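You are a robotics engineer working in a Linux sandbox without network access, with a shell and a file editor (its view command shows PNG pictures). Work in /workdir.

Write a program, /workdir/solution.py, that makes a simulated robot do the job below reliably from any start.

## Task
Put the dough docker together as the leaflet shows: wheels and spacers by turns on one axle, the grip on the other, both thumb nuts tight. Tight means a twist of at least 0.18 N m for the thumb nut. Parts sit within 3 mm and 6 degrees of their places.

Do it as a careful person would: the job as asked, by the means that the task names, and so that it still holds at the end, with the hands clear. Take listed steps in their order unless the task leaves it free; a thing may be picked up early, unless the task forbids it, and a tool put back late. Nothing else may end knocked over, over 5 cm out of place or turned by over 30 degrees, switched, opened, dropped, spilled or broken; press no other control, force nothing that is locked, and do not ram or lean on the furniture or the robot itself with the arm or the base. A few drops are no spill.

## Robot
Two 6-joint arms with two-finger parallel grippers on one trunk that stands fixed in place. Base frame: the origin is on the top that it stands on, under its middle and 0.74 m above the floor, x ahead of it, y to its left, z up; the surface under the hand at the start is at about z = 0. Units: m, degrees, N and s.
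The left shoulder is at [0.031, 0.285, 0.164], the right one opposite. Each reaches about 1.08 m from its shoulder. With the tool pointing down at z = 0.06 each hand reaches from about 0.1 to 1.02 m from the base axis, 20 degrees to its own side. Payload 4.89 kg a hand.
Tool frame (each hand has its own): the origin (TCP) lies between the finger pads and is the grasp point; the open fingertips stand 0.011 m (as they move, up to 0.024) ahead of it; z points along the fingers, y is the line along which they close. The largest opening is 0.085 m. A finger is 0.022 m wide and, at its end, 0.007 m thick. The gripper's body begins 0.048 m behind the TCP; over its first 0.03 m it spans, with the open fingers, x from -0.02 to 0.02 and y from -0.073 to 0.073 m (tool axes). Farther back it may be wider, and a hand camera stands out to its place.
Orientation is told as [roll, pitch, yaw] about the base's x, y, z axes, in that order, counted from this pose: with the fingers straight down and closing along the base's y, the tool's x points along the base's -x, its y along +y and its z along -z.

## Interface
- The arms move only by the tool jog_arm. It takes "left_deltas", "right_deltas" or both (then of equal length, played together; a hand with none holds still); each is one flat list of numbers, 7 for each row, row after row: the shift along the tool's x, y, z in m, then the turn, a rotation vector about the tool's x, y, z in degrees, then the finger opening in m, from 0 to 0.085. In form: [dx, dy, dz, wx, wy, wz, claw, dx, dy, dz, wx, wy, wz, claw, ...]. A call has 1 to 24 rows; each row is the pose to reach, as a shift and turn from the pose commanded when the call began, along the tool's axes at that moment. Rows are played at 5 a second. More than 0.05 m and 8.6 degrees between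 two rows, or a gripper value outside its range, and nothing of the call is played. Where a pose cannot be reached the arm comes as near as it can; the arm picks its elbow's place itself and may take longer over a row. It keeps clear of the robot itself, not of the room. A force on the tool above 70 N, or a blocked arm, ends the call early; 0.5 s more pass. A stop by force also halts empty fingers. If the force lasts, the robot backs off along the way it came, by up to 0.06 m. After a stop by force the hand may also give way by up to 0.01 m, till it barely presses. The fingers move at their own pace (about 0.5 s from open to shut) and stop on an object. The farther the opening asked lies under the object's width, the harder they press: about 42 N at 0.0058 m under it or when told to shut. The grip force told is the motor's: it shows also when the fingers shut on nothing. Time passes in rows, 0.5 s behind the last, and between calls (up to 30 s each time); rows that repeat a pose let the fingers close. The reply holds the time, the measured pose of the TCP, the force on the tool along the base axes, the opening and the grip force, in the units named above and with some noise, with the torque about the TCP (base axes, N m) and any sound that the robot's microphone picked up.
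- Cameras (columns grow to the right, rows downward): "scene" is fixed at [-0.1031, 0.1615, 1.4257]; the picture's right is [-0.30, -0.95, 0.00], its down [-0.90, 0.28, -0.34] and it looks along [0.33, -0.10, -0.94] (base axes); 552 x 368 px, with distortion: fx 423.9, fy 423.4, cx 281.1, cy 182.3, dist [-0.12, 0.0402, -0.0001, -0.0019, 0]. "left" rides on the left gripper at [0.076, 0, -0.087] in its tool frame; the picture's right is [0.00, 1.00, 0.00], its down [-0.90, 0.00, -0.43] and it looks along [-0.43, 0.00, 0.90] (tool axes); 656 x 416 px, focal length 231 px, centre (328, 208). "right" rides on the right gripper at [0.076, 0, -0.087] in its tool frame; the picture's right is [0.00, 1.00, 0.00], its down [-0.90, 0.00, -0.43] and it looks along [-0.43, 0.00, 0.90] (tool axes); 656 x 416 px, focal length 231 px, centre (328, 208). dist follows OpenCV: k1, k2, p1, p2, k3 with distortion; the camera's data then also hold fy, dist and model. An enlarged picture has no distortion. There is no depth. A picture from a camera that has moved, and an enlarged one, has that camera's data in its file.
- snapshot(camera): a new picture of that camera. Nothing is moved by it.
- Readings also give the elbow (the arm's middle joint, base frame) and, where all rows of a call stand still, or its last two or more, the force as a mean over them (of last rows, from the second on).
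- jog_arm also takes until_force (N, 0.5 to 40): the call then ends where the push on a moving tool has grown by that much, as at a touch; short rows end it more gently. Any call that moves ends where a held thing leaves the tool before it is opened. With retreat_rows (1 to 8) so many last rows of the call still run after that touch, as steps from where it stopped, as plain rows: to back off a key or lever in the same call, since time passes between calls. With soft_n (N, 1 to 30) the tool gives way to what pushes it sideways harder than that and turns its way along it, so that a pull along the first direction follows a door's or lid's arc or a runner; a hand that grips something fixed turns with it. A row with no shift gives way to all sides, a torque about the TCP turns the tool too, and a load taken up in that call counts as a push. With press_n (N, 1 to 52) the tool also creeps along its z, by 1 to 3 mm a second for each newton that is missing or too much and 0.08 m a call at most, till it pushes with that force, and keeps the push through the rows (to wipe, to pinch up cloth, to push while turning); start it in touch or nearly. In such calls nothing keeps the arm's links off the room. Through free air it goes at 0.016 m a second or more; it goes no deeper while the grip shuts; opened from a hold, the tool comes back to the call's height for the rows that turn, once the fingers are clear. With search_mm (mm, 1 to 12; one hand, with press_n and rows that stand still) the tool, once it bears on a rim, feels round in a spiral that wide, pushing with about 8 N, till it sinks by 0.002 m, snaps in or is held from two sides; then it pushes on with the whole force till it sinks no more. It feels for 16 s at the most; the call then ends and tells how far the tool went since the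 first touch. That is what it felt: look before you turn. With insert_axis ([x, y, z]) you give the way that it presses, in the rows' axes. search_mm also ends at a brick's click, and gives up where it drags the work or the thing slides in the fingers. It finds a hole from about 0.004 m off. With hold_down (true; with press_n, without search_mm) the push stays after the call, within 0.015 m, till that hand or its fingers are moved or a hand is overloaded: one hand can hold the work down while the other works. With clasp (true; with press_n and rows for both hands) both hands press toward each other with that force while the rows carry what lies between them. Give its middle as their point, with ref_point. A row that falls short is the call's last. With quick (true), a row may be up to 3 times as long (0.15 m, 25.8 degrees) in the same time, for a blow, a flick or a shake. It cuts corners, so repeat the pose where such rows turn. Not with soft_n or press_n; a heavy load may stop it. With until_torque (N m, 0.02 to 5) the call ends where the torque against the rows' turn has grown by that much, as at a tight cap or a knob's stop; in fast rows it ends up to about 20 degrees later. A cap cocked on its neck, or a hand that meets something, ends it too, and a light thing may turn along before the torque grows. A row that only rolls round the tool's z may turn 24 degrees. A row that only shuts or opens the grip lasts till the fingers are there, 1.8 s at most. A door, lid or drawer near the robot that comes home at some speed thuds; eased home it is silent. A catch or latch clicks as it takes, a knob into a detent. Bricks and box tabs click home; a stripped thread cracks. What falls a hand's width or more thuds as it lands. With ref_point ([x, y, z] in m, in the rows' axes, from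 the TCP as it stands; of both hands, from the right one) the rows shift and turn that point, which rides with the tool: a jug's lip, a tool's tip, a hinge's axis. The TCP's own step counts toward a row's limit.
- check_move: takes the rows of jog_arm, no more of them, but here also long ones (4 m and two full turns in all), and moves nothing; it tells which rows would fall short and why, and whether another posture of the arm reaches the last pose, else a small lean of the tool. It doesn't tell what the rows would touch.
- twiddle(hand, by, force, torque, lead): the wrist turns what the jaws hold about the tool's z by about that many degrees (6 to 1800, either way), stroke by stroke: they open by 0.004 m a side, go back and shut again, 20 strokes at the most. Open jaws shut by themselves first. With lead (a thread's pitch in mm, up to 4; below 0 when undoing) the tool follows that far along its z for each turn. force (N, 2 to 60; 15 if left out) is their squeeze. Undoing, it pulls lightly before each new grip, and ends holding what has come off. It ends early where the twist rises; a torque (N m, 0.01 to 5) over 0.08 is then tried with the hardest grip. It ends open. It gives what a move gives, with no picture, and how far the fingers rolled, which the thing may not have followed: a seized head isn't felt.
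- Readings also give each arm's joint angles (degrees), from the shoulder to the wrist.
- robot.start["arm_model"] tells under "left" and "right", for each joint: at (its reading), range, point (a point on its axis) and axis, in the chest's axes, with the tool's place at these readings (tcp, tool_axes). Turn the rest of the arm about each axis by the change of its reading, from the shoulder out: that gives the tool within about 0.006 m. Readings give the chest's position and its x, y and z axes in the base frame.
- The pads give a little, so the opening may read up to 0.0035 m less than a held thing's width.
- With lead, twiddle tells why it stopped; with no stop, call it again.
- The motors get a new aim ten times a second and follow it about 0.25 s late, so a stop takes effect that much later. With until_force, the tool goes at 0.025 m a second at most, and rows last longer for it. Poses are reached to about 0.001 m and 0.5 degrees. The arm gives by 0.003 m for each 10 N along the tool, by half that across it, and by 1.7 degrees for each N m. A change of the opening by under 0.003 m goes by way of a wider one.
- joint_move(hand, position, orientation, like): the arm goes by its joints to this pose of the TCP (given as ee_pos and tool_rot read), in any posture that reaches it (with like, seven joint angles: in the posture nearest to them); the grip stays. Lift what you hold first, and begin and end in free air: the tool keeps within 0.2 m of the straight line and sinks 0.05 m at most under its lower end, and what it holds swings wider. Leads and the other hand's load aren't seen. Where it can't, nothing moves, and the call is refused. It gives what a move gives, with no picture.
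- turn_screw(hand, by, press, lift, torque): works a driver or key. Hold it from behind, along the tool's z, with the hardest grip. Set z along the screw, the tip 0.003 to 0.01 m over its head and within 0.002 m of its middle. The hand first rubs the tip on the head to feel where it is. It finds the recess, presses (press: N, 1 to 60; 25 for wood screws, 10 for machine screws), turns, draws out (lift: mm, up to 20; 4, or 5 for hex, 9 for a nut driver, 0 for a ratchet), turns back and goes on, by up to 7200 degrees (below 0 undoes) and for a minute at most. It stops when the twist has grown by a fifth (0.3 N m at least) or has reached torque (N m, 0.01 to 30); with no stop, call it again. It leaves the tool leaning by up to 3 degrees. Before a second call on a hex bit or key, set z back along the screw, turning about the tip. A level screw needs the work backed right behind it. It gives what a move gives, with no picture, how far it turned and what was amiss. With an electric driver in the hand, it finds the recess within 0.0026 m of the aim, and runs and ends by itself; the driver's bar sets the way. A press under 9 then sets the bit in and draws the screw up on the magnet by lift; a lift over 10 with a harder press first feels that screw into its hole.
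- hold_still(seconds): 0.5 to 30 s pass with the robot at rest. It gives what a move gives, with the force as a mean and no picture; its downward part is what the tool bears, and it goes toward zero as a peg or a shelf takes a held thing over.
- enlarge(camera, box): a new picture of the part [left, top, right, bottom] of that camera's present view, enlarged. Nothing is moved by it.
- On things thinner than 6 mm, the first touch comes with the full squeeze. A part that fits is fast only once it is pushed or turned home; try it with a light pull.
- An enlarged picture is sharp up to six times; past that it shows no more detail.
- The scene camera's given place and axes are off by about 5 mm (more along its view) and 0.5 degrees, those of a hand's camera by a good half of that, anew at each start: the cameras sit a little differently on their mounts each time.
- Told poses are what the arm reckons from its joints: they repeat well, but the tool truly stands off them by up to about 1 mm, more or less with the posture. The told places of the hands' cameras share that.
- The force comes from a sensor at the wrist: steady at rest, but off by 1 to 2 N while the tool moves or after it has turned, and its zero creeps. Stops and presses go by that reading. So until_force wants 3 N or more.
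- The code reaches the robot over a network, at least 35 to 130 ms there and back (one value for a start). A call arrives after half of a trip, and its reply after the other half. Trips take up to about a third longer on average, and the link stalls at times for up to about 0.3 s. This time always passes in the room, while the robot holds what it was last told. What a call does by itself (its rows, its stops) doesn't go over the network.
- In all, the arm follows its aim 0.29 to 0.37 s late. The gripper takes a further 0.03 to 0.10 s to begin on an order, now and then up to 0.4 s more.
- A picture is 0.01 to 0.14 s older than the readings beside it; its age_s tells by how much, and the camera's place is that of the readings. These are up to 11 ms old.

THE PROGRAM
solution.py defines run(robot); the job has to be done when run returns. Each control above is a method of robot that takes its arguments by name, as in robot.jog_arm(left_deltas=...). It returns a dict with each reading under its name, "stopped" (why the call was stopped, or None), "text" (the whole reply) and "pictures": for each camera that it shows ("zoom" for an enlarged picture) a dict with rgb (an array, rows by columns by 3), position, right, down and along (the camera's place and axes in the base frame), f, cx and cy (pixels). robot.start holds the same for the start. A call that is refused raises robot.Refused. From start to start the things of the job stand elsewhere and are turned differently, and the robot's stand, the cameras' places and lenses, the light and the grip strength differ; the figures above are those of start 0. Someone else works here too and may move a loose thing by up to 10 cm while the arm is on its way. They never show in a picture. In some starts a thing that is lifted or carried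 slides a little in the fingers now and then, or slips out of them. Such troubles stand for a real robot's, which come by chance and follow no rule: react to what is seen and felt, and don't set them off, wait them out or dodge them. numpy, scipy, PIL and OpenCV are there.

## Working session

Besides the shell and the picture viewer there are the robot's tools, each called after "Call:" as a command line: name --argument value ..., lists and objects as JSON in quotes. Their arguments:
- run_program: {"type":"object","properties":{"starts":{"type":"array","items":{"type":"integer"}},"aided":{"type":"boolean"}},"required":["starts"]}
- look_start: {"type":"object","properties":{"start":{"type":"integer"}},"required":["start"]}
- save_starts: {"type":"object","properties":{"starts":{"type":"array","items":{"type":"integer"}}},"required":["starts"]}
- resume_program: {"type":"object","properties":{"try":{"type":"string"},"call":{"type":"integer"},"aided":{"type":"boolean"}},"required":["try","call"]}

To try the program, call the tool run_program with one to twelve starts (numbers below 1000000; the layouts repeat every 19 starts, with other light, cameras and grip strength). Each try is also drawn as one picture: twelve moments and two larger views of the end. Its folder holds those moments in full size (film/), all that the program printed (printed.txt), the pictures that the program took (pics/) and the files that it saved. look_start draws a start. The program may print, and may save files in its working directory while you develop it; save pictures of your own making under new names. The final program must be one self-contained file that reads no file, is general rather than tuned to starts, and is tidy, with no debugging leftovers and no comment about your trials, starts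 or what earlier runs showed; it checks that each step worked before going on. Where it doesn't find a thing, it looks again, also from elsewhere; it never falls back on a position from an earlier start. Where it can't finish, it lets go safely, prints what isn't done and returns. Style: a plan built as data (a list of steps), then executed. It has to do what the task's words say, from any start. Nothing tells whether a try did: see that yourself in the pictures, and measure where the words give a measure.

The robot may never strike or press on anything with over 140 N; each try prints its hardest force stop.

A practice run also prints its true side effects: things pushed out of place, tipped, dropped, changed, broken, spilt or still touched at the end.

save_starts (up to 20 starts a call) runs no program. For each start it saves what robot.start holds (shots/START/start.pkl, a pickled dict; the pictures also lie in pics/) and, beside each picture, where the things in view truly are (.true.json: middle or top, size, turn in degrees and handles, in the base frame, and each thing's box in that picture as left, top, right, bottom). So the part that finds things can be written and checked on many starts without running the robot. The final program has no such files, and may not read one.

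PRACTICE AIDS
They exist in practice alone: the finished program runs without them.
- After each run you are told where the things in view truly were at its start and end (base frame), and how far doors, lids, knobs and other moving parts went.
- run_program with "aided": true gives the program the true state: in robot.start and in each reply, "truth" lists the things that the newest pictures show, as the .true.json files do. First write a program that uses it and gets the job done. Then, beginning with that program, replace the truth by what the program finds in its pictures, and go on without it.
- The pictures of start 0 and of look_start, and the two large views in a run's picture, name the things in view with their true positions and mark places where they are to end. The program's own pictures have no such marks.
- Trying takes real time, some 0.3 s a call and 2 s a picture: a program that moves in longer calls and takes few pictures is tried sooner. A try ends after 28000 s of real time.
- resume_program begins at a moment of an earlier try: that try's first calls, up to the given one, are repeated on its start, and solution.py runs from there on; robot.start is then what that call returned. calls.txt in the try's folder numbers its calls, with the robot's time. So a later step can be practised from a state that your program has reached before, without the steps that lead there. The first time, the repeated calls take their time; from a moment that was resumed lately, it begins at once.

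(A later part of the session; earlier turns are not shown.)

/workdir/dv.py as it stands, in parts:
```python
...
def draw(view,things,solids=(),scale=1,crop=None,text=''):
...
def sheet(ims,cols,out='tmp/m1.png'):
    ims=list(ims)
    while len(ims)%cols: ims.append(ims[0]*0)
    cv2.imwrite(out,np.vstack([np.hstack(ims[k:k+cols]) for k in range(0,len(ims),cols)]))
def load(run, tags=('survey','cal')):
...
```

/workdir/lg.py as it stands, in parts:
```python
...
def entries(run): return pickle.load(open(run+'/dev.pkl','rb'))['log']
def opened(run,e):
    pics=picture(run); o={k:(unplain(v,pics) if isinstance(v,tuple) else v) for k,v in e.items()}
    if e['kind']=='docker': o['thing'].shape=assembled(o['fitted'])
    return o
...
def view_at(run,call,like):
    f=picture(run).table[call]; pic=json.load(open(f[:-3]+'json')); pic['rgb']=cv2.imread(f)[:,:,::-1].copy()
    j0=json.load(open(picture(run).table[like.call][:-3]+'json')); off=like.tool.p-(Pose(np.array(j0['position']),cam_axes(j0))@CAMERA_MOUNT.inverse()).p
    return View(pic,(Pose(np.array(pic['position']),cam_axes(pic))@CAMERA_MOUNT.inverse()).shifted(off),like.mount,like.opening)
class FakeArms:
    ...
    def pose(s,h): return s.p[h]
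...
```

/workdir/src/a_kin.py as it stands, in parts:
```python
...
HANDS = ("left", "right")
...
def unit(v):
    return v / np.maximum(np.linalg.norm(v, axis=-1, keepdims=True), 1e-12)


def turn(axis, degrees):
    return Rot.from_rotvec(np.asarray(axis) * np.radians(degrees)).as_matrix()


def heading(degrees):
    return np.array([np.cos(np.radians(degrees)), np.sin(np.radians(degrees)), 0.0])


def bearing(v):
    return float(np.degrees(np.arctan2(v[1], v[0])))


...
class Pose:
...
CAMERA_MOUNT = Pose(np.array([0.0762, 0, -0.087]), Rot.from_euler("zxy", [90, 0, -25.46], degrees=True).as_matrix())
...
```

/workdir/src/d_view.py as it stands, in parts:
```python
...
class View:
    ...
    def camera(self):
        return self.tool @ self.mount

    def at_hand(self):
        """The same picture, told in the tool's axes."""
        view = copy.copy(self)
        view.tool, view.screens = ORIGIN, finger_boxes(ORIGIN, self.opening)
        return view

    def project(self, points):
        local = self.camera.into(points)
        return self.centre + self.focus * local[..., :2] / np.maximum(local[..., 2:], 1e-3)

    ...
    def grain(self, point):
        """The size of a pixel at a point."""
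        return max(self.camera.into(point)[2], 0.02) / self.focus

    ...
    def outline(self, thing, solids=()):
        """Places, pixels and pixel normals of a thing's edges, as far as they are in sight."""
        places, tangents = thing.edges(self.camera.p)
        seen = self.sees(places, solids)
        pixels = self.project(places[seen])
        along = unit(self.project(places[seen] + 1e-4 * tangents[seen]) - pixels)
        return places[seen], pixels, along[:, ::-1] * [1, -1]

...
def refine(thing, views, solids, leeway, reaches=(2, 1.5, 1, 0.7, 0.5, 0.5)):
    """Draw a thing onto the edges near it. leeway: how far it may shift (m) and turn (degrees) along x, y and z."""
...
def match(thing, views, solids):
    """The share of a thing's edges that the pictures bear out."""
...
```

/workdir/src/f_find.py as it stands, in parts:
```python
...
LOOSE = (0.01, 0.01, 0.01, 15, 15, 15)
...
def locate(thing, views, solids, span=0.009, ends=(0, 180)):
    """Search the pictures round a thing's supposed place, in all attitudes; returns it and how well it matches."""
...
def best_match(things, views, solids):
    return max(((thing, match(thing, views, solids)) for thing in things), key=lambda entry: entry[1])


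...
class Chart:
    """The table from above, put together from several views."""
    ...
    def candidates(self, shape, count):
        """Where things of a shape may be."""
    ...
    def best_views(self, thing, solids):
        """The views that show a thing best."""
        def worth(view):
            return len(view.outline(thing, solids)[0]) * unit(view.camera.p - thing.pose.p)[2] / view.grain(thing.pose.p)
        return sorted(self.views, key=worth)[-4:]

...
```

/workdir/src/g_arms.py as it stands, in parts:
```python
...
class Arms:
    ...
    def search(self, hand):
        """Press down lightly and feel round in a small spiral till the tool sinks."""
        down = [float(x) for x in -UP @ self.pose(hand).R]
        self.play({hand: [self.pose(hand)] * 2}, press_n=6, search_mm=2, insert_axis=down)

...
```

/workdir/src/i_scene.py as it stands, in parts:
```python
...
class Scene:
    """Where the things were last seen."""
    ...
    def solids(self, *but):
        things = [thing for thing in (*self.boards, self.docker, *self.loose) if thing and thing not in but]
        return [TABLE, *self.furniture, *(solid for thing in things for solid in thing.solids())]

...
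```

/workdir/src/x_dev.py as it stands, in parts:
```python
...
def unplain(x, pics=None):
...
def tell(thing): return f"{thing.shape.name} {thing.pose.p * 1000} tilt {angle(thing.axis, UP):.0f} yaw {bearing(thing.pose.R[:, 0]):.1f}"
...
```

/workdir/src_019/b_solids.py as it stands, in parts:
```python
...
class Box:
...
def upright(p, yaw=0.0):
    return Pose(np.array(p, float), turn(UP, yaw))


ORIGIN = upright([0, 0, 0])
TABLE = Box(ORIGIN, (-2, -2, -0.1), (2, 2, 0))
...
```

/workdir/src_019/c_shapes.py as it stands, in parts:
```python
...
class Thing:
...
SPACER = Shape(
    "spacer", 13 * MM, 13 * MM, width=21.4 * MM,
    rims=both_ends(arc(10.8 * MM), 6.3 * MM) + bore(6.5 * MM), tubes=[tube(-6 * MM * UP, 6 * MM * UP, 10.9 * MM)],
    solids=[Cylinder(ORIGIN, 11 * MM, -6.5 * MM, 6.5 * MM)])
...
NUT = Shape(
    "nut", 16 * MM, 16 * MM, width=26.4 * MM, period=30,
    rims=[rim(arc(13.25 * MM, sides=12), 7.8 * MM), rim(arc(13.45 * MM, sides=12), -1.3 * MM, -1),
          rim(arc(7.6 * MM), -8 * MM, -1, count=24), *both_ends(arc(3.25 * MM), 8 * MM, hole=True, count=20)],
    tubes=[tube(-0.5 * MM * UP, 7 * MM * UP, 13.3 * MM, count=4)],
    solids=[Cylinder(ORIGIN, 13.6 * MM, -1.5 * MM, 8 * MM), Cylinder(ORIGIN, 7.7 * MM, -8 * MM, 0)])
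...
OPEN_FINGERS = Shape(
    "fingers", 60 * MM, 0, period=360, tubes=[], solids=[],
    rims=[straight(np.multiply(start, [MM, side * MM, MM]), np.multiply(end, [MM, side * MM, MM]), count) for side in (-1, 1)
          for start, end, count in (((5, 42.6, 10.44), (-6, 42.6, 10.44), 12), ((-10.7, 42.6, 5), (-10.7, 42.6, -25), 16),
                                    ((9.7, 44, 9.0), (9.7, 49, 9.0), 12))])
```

```bash
cd /workdir && python3 lg.py 022_122:184,186,195,198,199,276 && cp tmp/m1.png tmp/m2.png && cat > t19.py <<'P'
from lg import *
run='runs/022_start132'
E=[e for e in entries(run) if e['kind']=='stock']; o=opened(run,E[5])
part=Thing(NUT,upright([.288,.030,.012])); sc=Scene(o['furniture'][3:]); ch=Chart(o['views'],sc.furniture)
V=sorted(o['views'],key=lambda v:-len(v.outline(part)[0])*unit(v.camera.p-part.pose.p)[2]/v.grain(part.pose.p))[:12]
sheet([draw(v,[part],[TABLE,Box(ORIGIN,(-1,-1,-1),(1,1,.1))],scale=1,crop=True,text=str(v.call)) for v in V],4)
P
python3 t19.py
```

```text
Traceback (most recent call last):
  File "/workdir/lg.py", line 24, in <module>
    if not E: im=cv2.resize(picture(run)(c)[:,:,::-1],(490,310),interpolation=cv2.INTER_AREA); cv2.putText(im,f'{run[-2:]} {c} raw',(3,14),0,.45,(0,255,255)); ims.append(im)
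                            ~~~~~~~~~~~~^^^
  File "/workdir/lg.py", line 6, in get
    def get(call): return cv2.imread(table[call])[:,:,::-1].copy()
                                     ~~~~~^^^^^^
KeyError: 186
python3.13: can't open file '/workdir/t19.py': [Errno 2] No such file or directory
```

View /workdir/tmp/m2.png

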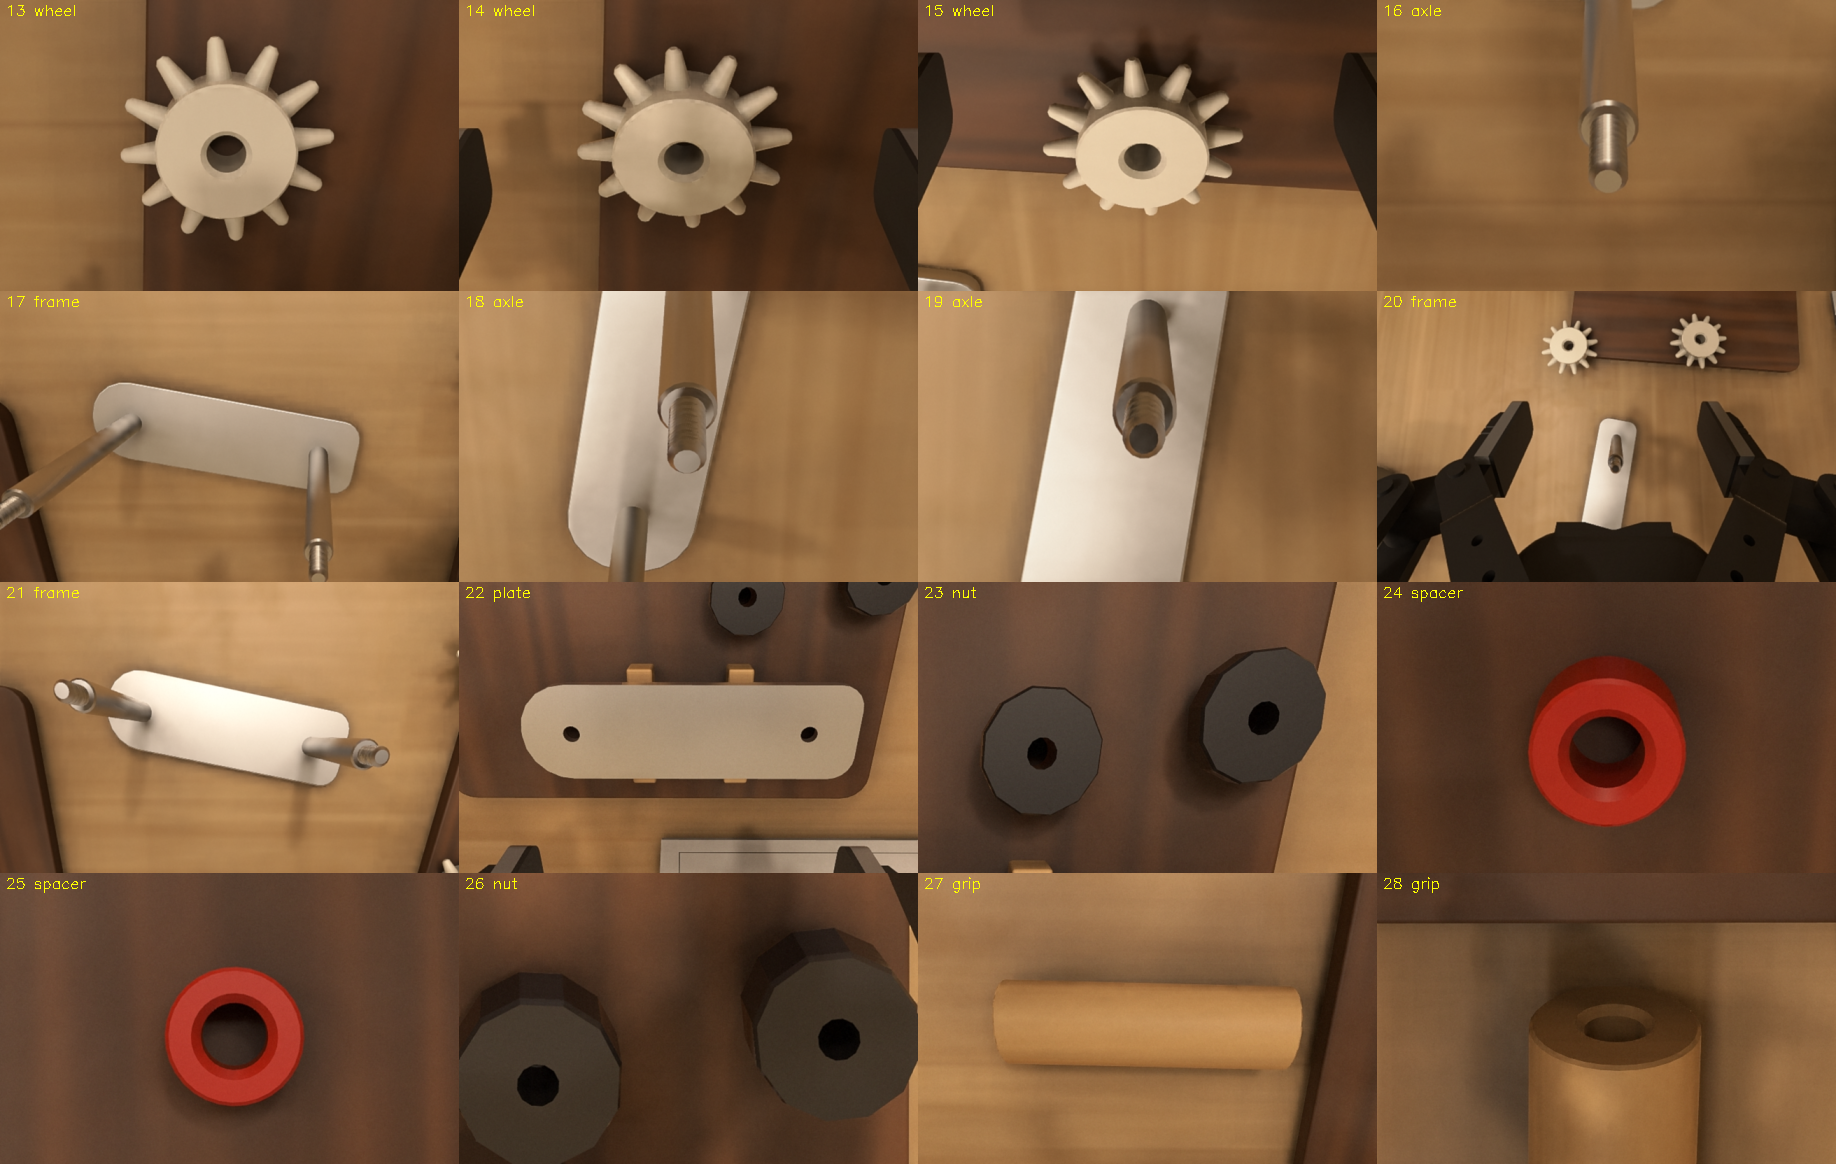

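View /workdir/tmp/m1.png

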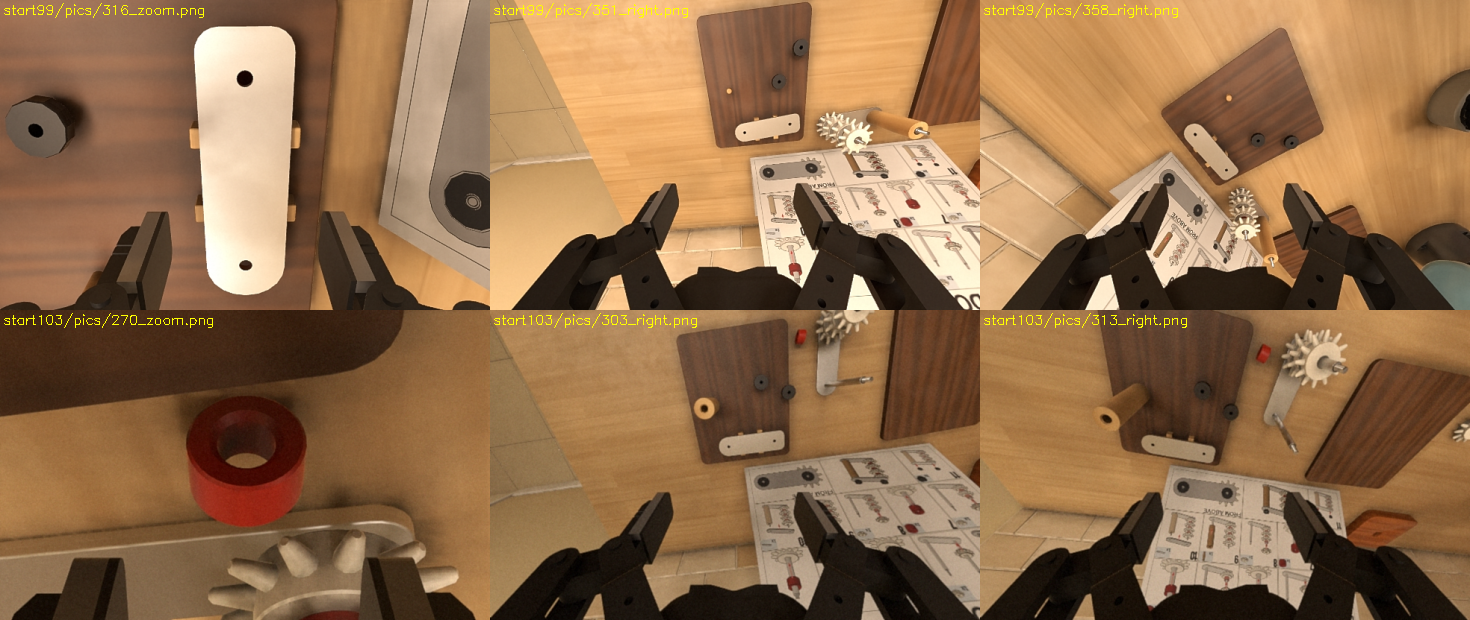

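```bash
cd /workdir && cat > t19.py <<'P'
from lg import *
run='runs/022_start132'
E=[e for e in entries(run) if e['kind']=='stock']; o=opened(run,E[5])
part=Thing(NUT,upright([.288,.030,.012]))
V=sorted(o['views'],key=lambda v:-len(v.outline(part)[0])*unit(v.camera.p-part.pose.p)[2]/v.grain(part.pose.p))[:12]
sheet([draw(v,[part],[TABLE,Box(ORIGIN,(-1,-1,-1),(1,1,.1))],scale=1,crop=True,text=str(v.call)) for v in V],4,'tmp/m2.png')
P
python3 t19.py; grep "enlarge\|snapshot" runs/022_start122/calls.txt | awk '$1>175 && $1<205{printf $1" "}'; python3 lg.py 022_122:184,187,195,198,199,276; ls -la tmp/m1.png tmp/m2.png
```

```text
180 181 184 187 195 198 199 -rw-r--r-- 1 agent agent 1402567 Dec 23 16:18 tmp/m1.png
-rw-r--r-- 1 agent agent 1023140 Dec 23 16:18 tmp/m2.png
```

View /workdir/tmp/m1.png

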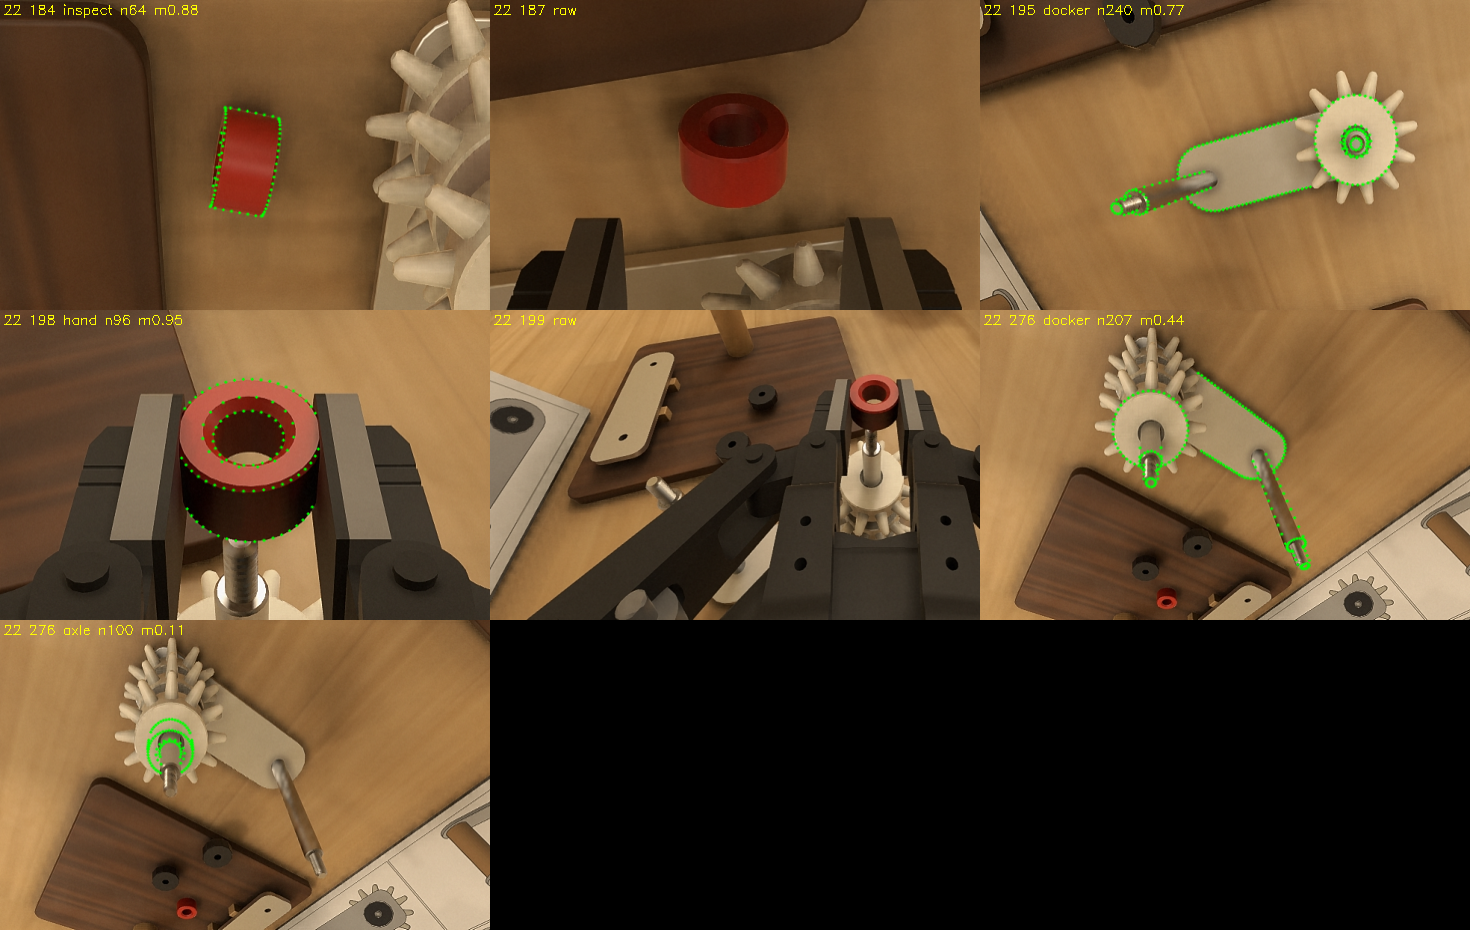

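View /workdir/tmp/m2.png

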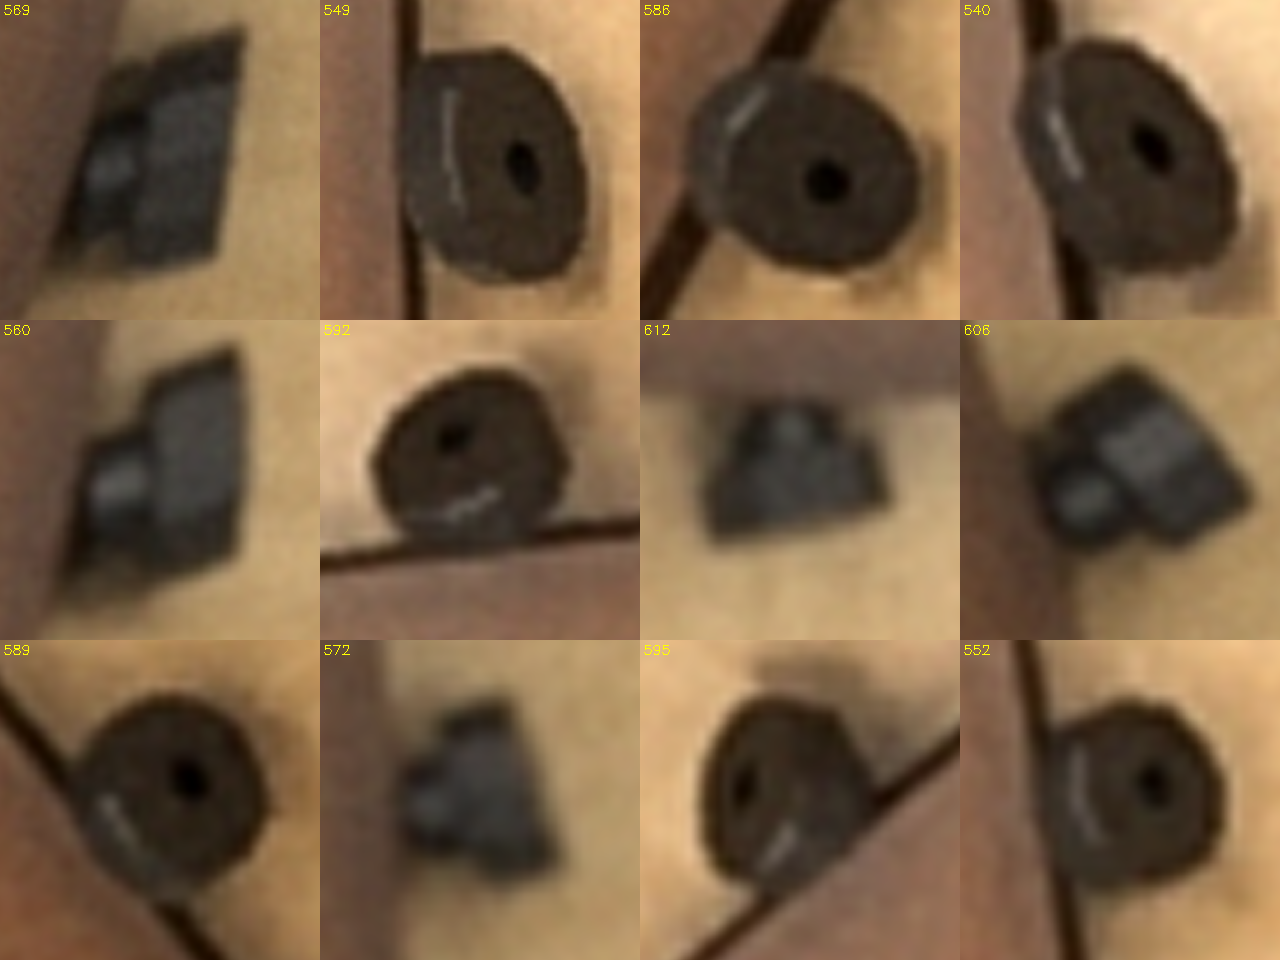

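```bash
cd /workdir && cat > t19.py <<'P'
from lg import *
run='runs/022_start132'
E=[e for e in entries(run) if e['kind']=='stock']
for k in (0,1,4,5,7):
    o=opened(run,E[k]); sc=Scene(o['furniture'][3:]); ch=Chart(o['views'],sc.furniture)
    C=ch.candidates(NUT,4); print(k,len(o['views']),[ (c.pose.p[:2]*1000).round().tolist() for c in C])
    part=Thing(NUT,upright([.288,.030,.012])); solids=sc.furniture
    V=ch.best_views(part,solids)
    R=[Thing(NUT,Pose(part.pose.p,turn(heading(a),61))) for a in range(0,360,20)]
    best,s=best_match([refine(refine(t,V,solids,LOOSE),V,solids,LOOSE) for t in R],V,solids)
    print('  true-ish',tell(best),bearing(best.axis),f'{s:.2f}',[v.call for v in V],[f'{match(best,[v],solids):.2f}' for v in V])
    for c in C:
        if np.linalg.norm((c.pose.p-part.pose.p)[:2])<.03:
            f,s=locate(c,ch.best_views(c,solids),solids,.012); print('  found',tell(f),f'{s:.2f}')
    if k==5: sheet([draw(v,[best],solids,scale=4,crop=True,text=str(v.call)) for v in V]+[draw(v,[f],solids,scale=4,crop=True,text=str(v.call)) for v in V],4,'tmp/m2.png')
P
python3 t19.py
```

```text
0 12 [[330.0, -22.0], [102.0, -380.0], [106.0, -466.0], [36.0, 528.0]]
  true-ish nut [289.3   29.48  11.83] tilt 66 yaw 6.5 102.3093842387838 0.51 [4, 3, 13, 12] ['0.39', '0.59', '0.43', '0.60']
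1 24 [[332.0, -24.0], [104.0, -380.0], [108.0, 384.0], [106.0, -466.0]]
  true-ish nut [289.3   29.53  11.97] tilt 67 yaw 7.4 103.2679624730842 0.46 [3, 50, 13, 12] ['0.59', '0.30', '0.36', '0.60']
4 12 [[104.0, -380.0], [110.0, -464.0], [288.0, 28.0], [110.0, 384.0]]
  true-ish nut [289.45  29.77  11.6 ] tilt 66 yaw 8.3 103.39177137405879 0.52 [560, 540, 549, 569] ['0.38', '0.59', '0.64', '0.48']
  found nut [289.41  29.55   5.9 ] tilt 19 yaw 4.1 0.32
5 24 [[108.0, 386.0], [108.0, -464.0], [104.0, -380.0], [288.0, 28.0]]
  true-ish nut [289.47  29.76  11.63] tilt 65 yaw 10.4 104.1805925063475 0.63 [540, 586, 549, 569] ['0.62', '0.74', '0.63', '0.48']
  found nut [289.88  28.85   7.57] tilt 38 yaw 2.1 0.37
7 24 [[38.0, -276.0], [-20.0, 482.0], [106.0, 384.0], [104.0, -380.0]]
  true-ish nut [289.27  29.37  11.38] tilt 68 yaw 8.2 101.80666339418265 0.62 [620, 666, 649, 629] ['0.63', '0.72', '0.43', '0.65']
```

```bash
cd /workdir && cat > t20.py <<'P'
from lg import *
run='runs/022_start122'; L=entries(run)
o=opened(run,[e for e in L if e['call']==195][0]); h=opened(run,[e for e in L if e['call']==198][0])
v0=o['views'][-1]; v=view_at(run,199,v0); v.screens+=Thing(SPACER,v.tool@h['thing'].pose).solids()
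d=o['thing']; print(len(v.outline(d,o['solids'])[0]),match(d,[v],o['solids']))
f,_=locate(d,[v0,v],o['solids'],.006,(0,)); print(tell(f),match(f,[v],o['solids']))
cv2.imwrite('tmp/m1.png',draw(v,[d],o['solids'],scale=1400/v.rgb.shape[1]))
P
python3 t20.py; grep -h "docker 2" runs/02[2]_*/log.txt runs/019_*/log.txt | awk '{for(i=1;i<=NF;i++){if($i=="n")n=$(i+1); if($i=="m")m=$(i+1)}; if(n>=70) print m}' | sort -n | head -30 | tr '\n' ' '
```

```text
92 0.1444078672436293
docker [307.48 -35.82   0.83] tilt 0 yaw -1.1 0.145348508525525
0.31 0.43 0.44 0.45 0.46 0.48 0.49 0.49 0.51 0.51 0.51 0.52 0.52 0.52 0.53 0.53 0.53 0.53 0.54 0.54 0.55 0.55 0.55 0.56 0.57 0.57 0.58 0.59 0.59 0.59 
```

View /workdir/tmp/m1.png

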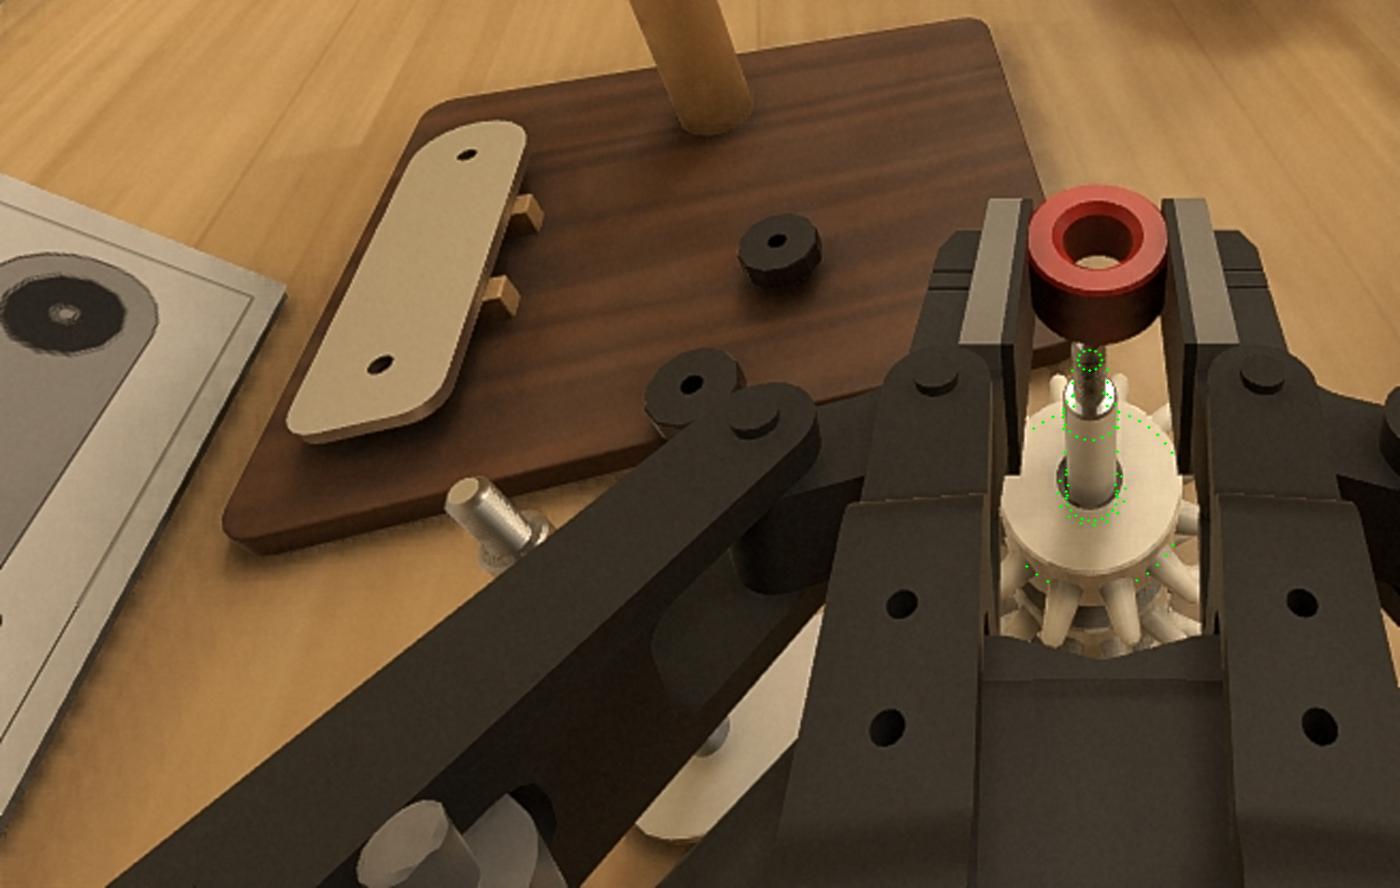

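View /workdir/tmp/m2.png

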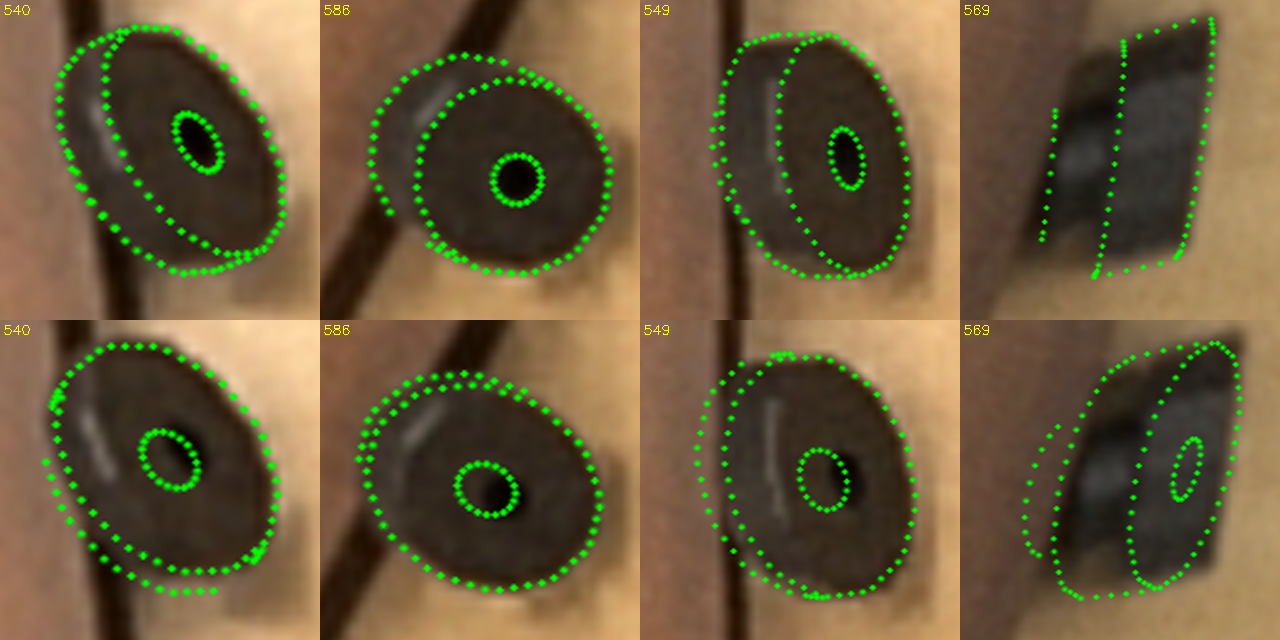

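```bash
cd /workdir && grep "inspect\|docker [123]" runs/022_start122/log.txt | cut -c1-150; cat > t21.py <<'P'
import re,glob,numpy as np
np.set_printoptions(suppress=True,precision=1)
for f in sorted(glob.glob('runs/022_*/log.txt')+glob.glob('runs/019_*/log.txt')):
    E={'left':[],'right':[]}
    for l in open(f):
        m=re.search(r'inspect (\w+) .* err \[(.*?)\]',l)
        if m: E[m[1]].append([float(x) for x in m[2].split()])
    print(f[5:17],*[f"{h} {np.mean(v,0)} max {np.abs(v).max(0)}" for h,v in E.items() if v])
P
python3 t21.py
```

```text
[28 55s] inspect left wheel [181.8 199.4   8.1] tilt 0 yaw 10.8 m 0.89 err [-0.2  0.4  0.1] ttilt 0
[39 74s] docker 1 [307.7 -38.2   0.5] yaw 0.1 n 209 m 0.86 err [-0.3  0.8 -0. ] ttilt 0
[43 76s] docker 2 [307.7 -38.2   0.5] yaw 0.1 n 44 m 0.91 err [-0.3  0.8 -0. ] ttilt 0
[50 90s] docker 1 [308.  -38.    0.2] yaw -0.1 n 88 m 0.76 err [ 0.   0.  -0.3] ttilt 0
[59 106s] inspect right spacer [ 122.2 -119.3    8.8] tilt 0 yaw 0.1 m 0.97 err [0.2 0.7 1.8] ttilt 0
[70 122s] docker 1 [307.8 -37.9   1. ] yaw -0.0 n 234 m 0.76 err [-0.2  0.1  0.5] ttilt 0
[74 124s] docker 2 [307.8 -37.9   1.1] yaw -0.0 n 180 m 0.68 err [-0.2  0.1  0.6] ttilt 0
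[81 137s] docker 1 [308.  -37.8   1.3] yaw 0.2 n 151 m 0.68 err [0.  0.2 0.8] ttilt 0
[90 151s] inspect left wheel [338.3 107.3  20.3] tilt 0 yaw 3.9 m 0.87 err [-0.7  0.3  0.3] ttilt 0
[101 166s] docker 1 [308.  -37.8   0.3] yaw -0.2 n 280 m 0.78 err [ 0.   0.2 -0.2] ttilt 0
[105 168s] docker 2 [308.  -37.9   0.2] yaw -0.2 n 198 m 0.81 err [ 0.   0.1 -0.3] ttilt 0
[112 181s] docker 1 [307.8 -38.5   0.8] yaw -0.4 n 101 m 0.80 err [-0.2 -0.5  0.3] ttilt 0
[121 195s] inspect right spacer [ 168.6 -271.6    9.2] tilt 0 yaw -0.1 m 0.97 err [-0.4  0.4  2.2] ttilt 0
[132 212s] docker 1 [307.9 -37.1   0.6] yaw -0.3 n 236 m 0.72 err [-0.1  0.9  0.1] ttilt 0
[136 215s] docker 2 [307.9 -37.1   0.6] yaw -0.3 n 23 m 0.01 err [-0.1  0.9  0.1] ttilt 0
[145 230s] docker 1 [307.1 -36.6   0.5] yaw -1.2 n 227 m 0.75 err [-0.9  0.4  0. ] ttilt 0
[154 241s] inspect left wheel [332.1 206.   20.6] tilt 0 yaw 1.5 m 0.86 err [0.1 0.  0.6] ttilt 0
[165 256s] docker 1 [307.8 -36.8   0.4] yaw -1.4 n 286 m 0.79 err [-0.2  0.2 -0.1] ttilt 0
[169 259s] docker 2 [307.9 -36.9  -0. ] yaw -1.4 n 189 m 0.79 err [-0.1  0.1 -0.5] ttilt 0
[175 270s] docker 1 [308.2 -37.2   0.4] yaw -1.4 n 90 m 0.78 err [ 0.2 -0.2 -0.1] ttilt 0
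[184 284s] inspect right spacer [268.5 -93.2  13.7] tilt 89 yaw -11.7 m 0.90 err [-0.5  0.8  3.7] ttilt 90
[195 300s] docker 1 [307.5 -35.8   0.8] yaw -1.1 n 240 m 0.77 err [-0.5  1.2  0.3] ttilt 0
[273 412s] docker 1 [309.  -36.5   1.2] yaw -1.1 n 188 m 0.67 err [1.  0.5 0.7] ttilt 0
[276 416s] docker 2 [307.2 -37.    3.8] yaw -1.1 n 207 m 0.44 err [-0.8 -0.   3.3] ttilt 0
[279 420s] docker 3 [307.3 -37.4   2.9] yaw -0.4 n 170 m 0.49 err [-0.7 -0.4  2.4] ttilt 0
019_start100 left [0.3 0.2 0.5] max [0.5 0.3 0.9] right [-0.1 -0.1  0.1] max [0.2 0.6 1.3]
019_start101 left [ 0.1 -0.4  0.4] max [0.4 0.8 0.9] right [-0.   0.1  0.3] max [0.5 0.7 0.9]
019_start102 left [ 0.2 -0.2  0.7] max [0.3 0.3 1.4] right [-0.1 -0.3  0.4] max [0.8 0.8 0.9]
019_start103 left [-0.6 -0.   0. ] max [0.9 0.4 0.4] right [-0.1 -0.1 -0. ] max [0.3 0.3 0.5]
019_start104 left [-0.5  0.2  0.4] max [0.9 1.  1.4] right [-0.3  0.4  0.3] max [0.5 0.9 1.5]
019_start106 left [-0.2  0.   0. ] max [0.5 0.3 0.4] right [0.1 0.1 0.3] max [0.5 0.5 0.8]
019_start111 left [-0.1  0.3  0.6] max [0.4 1.  0.9] right [ 0.1 -0.   0.4] max [0.8 0.4 1.3]
019_start113 left [0.3 0.3 0.2] max [0.7 0.6 0.5] right [-0.3 -0.3 -0.1] max [0.3 0.3 0.1]
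019_start95/ left [ -3.1  -8.8 -21.4] max [ 18.2  52.4 131.1] right [-0.1 -0.   0.2] max [0.4 0.5 1. ]
019_start96/ left [-0.1  0.   0.5] max [0.4 0.3 0.8] right [0.5 0.1 0.1] max [0.9 0.5 0.3]
019_start97/ left [0.3 0.3 0.9] max [0.9 0.6 1.3] right [ 0.2 -0.   0.1] max [0.6 0.5 0.6]
019_start99/ left [1.1 0.5 0.5] max [1.3 0.6 0.7] right [-0.3  0.   0.2] max [0.9 0.8 0.4]
022_start114 left [0.4 1.1 0.4] max [0.7 1.4 0.6] right [0.5 0.3 0.3] max [0.8 0.6 1. ]
022_start116 left [ 0.1 -0.5  0. ] max [0.5 1.  1.1] right [ 0.8  0.  -0.5] max [0.8 0.  0.5]
022_start118 left [0.1 0.5 0.2] max [0.4 0.8 0.5] right [0.2 0.1 0.3] max [0.6 0.7 1. ]
022_start121 left [ 0.6  0.1 -0.2] max [0.9 0.8 0.8] right [ 0.  0. -0.] max [0.4 0.5 1.1]
022_start122 left [-0.3  0.2  0.3] max [0.7 0.4 0.6] right [-0.2  0.6  2.6] max [0.5 0.8 3.7]
022_start123 left [0.3 0.  0.1] max [0.6 0.4 0.8] right [-0.1 -0.6  0.4] max [0.4 1.  1. ]
022_start132 left [0.7 0.  0.1] max [0.9 0.6 1. ] right [ 0.2 -0.   0.1] max [0.4 0.1 0.8]
```

```bash
cd /workdir && cat > t22.py <<'P'
from lg import *
def first_views(run):
    o=opened(run,[e for e in entries(run) if e['kind']=='stock'][0]); V=o['views']; return {'left':V[:6],'right':V[6:12]}
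if __name__=='__main__':
  ims=[]
  for run,h in (('runs/022_start122','right'),('runs/022_start122','left')):
    V=first_views(run)[h]; m=V[0].mount
    print(h,(m.p-CAMERA_MOUNT.p)*1000,Rot.from_matrix(m.R@CAMERA_MOUNT.R.T).as_rotvec(degrees=True),V[0].focus)
    A=[v.at_hand() for v in V]
    for v in A: v.screens=[]
    F=Thing(OPEN_FINGERS,ORIGIN); print([round(match(F,[v],[]),2) for v in A])
    im=draw(A[0],[F],scale=6); c=(A[0].project(np.array([[0,-.043,0],[0,.043,0]]))*6).astype(int)
    ims+=[im[y-220:y+220,x-220:x+220] for x,y in c]
  sheet(ims,4)
P
python3 t22.py
```

```text
right [ 3.39 -0.57 -7.6 ] [-0.1  -0.08  0.21] 231.3
[np.float64(0.95), np.float64(0.99), np.float64(0.93), np.float64(0.9), np.float64(0.88), np.float64(0.84)]
left [ 2.46 -1.86  2.15] [0.02 0.   0.05] 231.3
[np.float64(0.96), np.float64(0.91), np.float64(0.82), np.float64(0.89), np.float64(0.91), np.float64(0.91)]
```

View /workdir/tmp/m1.png

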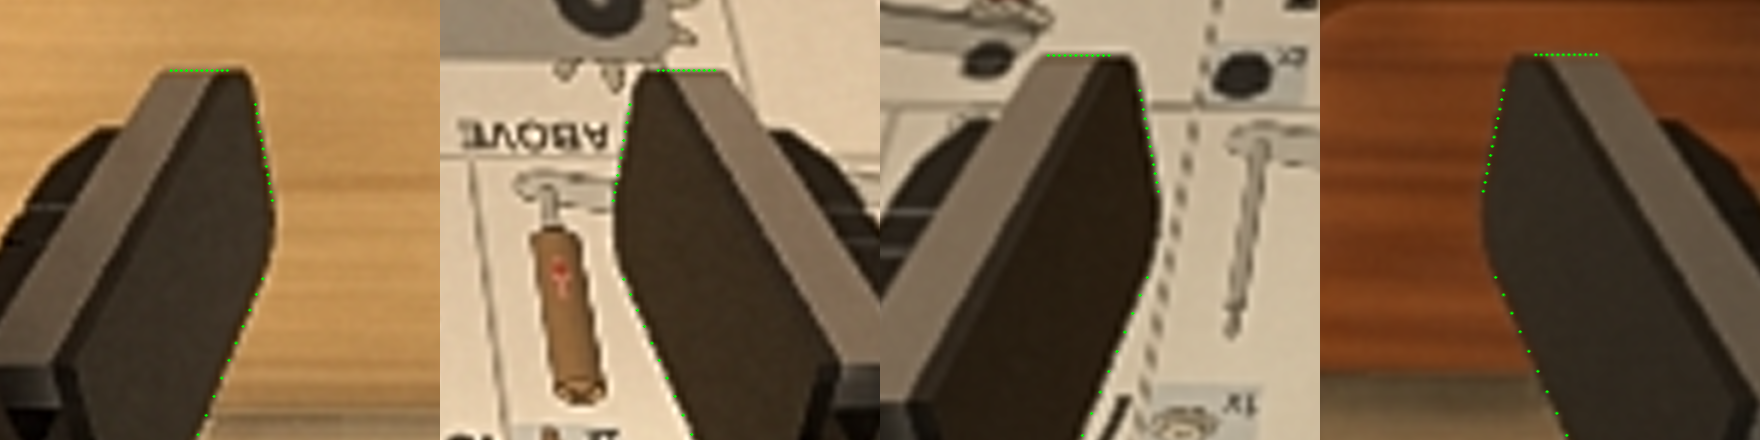

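```bash
cd /workdir && cat > t23.py <<'P'
from t22 import *
for run in sorted(glob.glob('runs/022_*')+glob.glob('runs/019_*')):
    if not os.path.exists(run+'/dev.pkl'): continue
    S=pickle.load(open(run+'/dev.pkl','rb'))['states']; st=S[max(S)]; M=unplain(st['mount'])
    for h in HANDS:
        o=np.array(st['offsets'][h])*1000
        print(run[5:],h[0],'off',np.median(o,0),'spread',np.percentile(np.abs(o-np.median(o,0)),80,axis=0),'mount',(M[h].p-CAMERA_MOUNT.p)*1000,Rot.from_matrix(M[h].R@CAMERA_MOUNT.R.T).as_rotvec(degrees=True),st['focus'][h])
P
python3 t23.py
```

```text
019_start100 l off [-0.98 -1.74  1.29] spread [0.26 0.25 0.17] mount [ 3.87 -0.03 -5.2 ] [0.08 0.09 0.21] 231.3
019_start100 r off [-0.51  0.1  -0.77] spread [0.28 0.23 0.27] mount [-1.98  0.51  2.77] [-0.24 -0.15 -0.3 ] 231.3
019_start101 l off [ 1.51 -0.39  1.07] spread [0.25 0.23 0.25] mount [ 0.01 -0.19 -3.91] [-0.1   0.24 -0.2 ] 231.3
019_start101 r off [ 0.01 -0.3  -0.42] spread [0.27 0.22 0.24] mount [ 2.05 -0.69  3.09] [-0.1   0.17  0.29] 231.3
019_start102 l off [-0.98  1.65  1.4 ] spread [0.24 0.21 0.19] mount [-0.24  0.62 -3.1 ] [ 0.27 -0.03 -0.12] 231.3
019_start102 r off [ 0.52  0.42 -0.73] spread [0.2  0.22 0.18] mount [-1.52 -1.99  0.19] [-0.01 -0.05 -0.2 ] 231.3
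019_start104 l off [-1.56  0.2   1.21] spread [0.23 0.21 0.2 ] mount [-3.45  0.89  4.61] [-0.25  0.02 -0.38] 231.3
019_start104 r off [-0.04  0.55 -0.57] spread [0.2  0.27 0.18] mount [-0.6   1.31 -2.17] [ 0.08 -0.15 -0.1 ] 231.3
019_start106 l off [-1.05 -1.38  1.41] spread [0.28 0.24 0.35] mount [ 3.99 -1.08 -0.24] [ 0.08  0.16 -0.23] 231.3
019_start106 r off [-0.32  0.24 -0.61] spread [0.27 0.29 0.19] mount [-2.16 -1.19  2.96] [0.16 0.13 0.01] 231.3
019_start111 l off [ 1.72 -0.43  1.19] spread [0.24 0.21 0.2 ] mount [ 3.82  0.41 -0.98] [-0.22  0.13 -0.11] 231.3
019_start111 r off [ 0.11 -0.43 -0.5 ] spread [0.25 0.26 0.22] mount [-0.71 -2.03  3.45] [-0.07  0.27  0.16] 231.3
019_start95 l off [1.89 0.75 1.38] spread [0.21 0.21 0.22] mount [-2.2  -1.64  2.66] [0.07 0.24 0.13] 231.3
019_start95 r off [ 0.33 -0.39 -0.72] spread [0.26 0.2  0.21] mount [-0.11 -1.83  1.13] [-0.05 -0.33  0.15] 231.3
019_start96 l off [ 1.3  -0.45  1.02] spread [0.26 0.22 0.22] mount [ 3.32 -1.62 -6.12] [-0.07  0.25  0.19] 231.3
019_start96 r off [-0.2  -0.47 -0.58] spread [0.24 0.2  0.18] mount [ 0.71 -0.09 -2.69] [0.01 0.27 0.25] 231.3
019_start97 l off [ 1.63 -0.3   1.1 ] spread [0.19 0.25 0.28] mount [ 1.87 -1.32 -2.06] [-0.03 -0.07  0.02] 231.3
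019_start97 r off [ 0.07 -0.45 -0.53] spread [0.29 0.19 0.19] mount [ 2.46  1.3  -1.09] [-0.23  0.03 -0.12] 231.3
022_start114 l off [1.   0.58 0.9 ] spread [0.23 0.24 0.22] mount [-0.94 -1.11 -0.17] [ 0.19 -0.21 -0.11] 231.3
022_start114 r off [ 0.19 -0.29 -0.45] spread [0.23 0.19 0.17] mount [-0.99 -0.53 -0.13] [ 0.1  -0.23  0.22] 231.3
022_start116 l off [0.83 0.82 0.84] spread [0.2  0.19 0.22] mount [ 3.23 -0.5  -5.31] [ 0.06 -0.03  0.3 ] 231.3
022_start116 r off [ 0.17 -0.09 -0.41] spread [0.13 0.14 0.21] mount [1.02 2.18 1.62] [-0.12 -0.11 -0.08] 231.3
022_start118 l off [1.03 1.41 1.21] spread [0.18 0.25 0.32] mount [ 0.67 -0.46  2.21] [-0.38 -0.07 -0.26] 231.3
022_start118 r off [ 0.4  -0.14 -0.58] spread [0.21 0.21 0.2 ] mount [ 3.71 -0.58 -3.82] [-0.2  -0.15  0.17] 231.3
022_start121 l off [0.37 1.18 0.96] spread [0.26 0.22 0.23] mount [ 0.47 -2.1  -1.98] [-0.19  0.06 -0.2 ] 231.3
022_start121 r off [ 0.48 -0.05 -0.32] spread [0.21 0.21 0.15] mount [ 3.7   1.43 -3.01] [ 0.06 -0.17 -0.25] 231.3
022_start122 l off [ 1.63 -0.11  1.15] spread [0.2  0.2  0.17] mount [ 2.46 -1.86  2.15] [0.02 0.   0.05] 231.3
022_start122 r off [-0.79 -0.29  1.96] spread [1.19 0.65 0.24] mount [ 3.39 -0.57 -7.6 ] [-0.1  -0.08  0.21] 231.3
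022_start123 l off [-1.01 -1.18  0.96] spread [0.19 0.21 0.23] mount [-2.35  2.34 -0.34] [-0.14  0.16  0.18] 231.3
022_start123 r off [-0.4   0.11 -0.54] spread [0.24 0.2  0.2 ] mount [ 1.03 -0.12 -3.69] [ 0.11  0.14 -0.1 ] 231.3
022_start132 l off [ 1.45 -0.17  1.03] spread [0.2  0.24 0.17] mount [-0.84 -1.16 -0.52] [-0.15  0.04  0.21] 231.3
022_start132 r off [ 0.04 -0.34 -0.5 ] spread [0.22 0.26 0.23] mount [-2.05  1.99  3.9 ] [-0.09 -0.08  0.03] 231.3
```

Call:
save_starts --starts '[122,116,132,104,103,99,113,95]'

```text
shots/122: start.pkl, pics/000_scene.true.json, pics/000_right.true.json, pics/000_left.true.json
shots/116: start.pkl, pics/000_scene.true.json, pics/000_right.true.json, pics/000_left.true.json
shots/132: start.pkl, pics/000_scene.true.json, pics/000_right.true.json, pics/000_left.true.json
shots/104: start.pkl, pics/000_scene.true.json, pics/000_right.true.json, pics/000_left.true.json
shots/103: start.pkl, pics/000_scene.true.json, pics/000_right.true.json, pics/000_left.true.json
shots/99: start.pkl, pics/000_scene.true.json, pics/000_right.true.json, pics/000_left.true.json
shots/113: start.pkl, pics/000_scene.true.json, pics/000_right.true.json, pics/000_left.true.json
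shots/95: start.pkl, pics/000_scene.true.json, pics/000_right.true.json, pics/000_left.true.json
```

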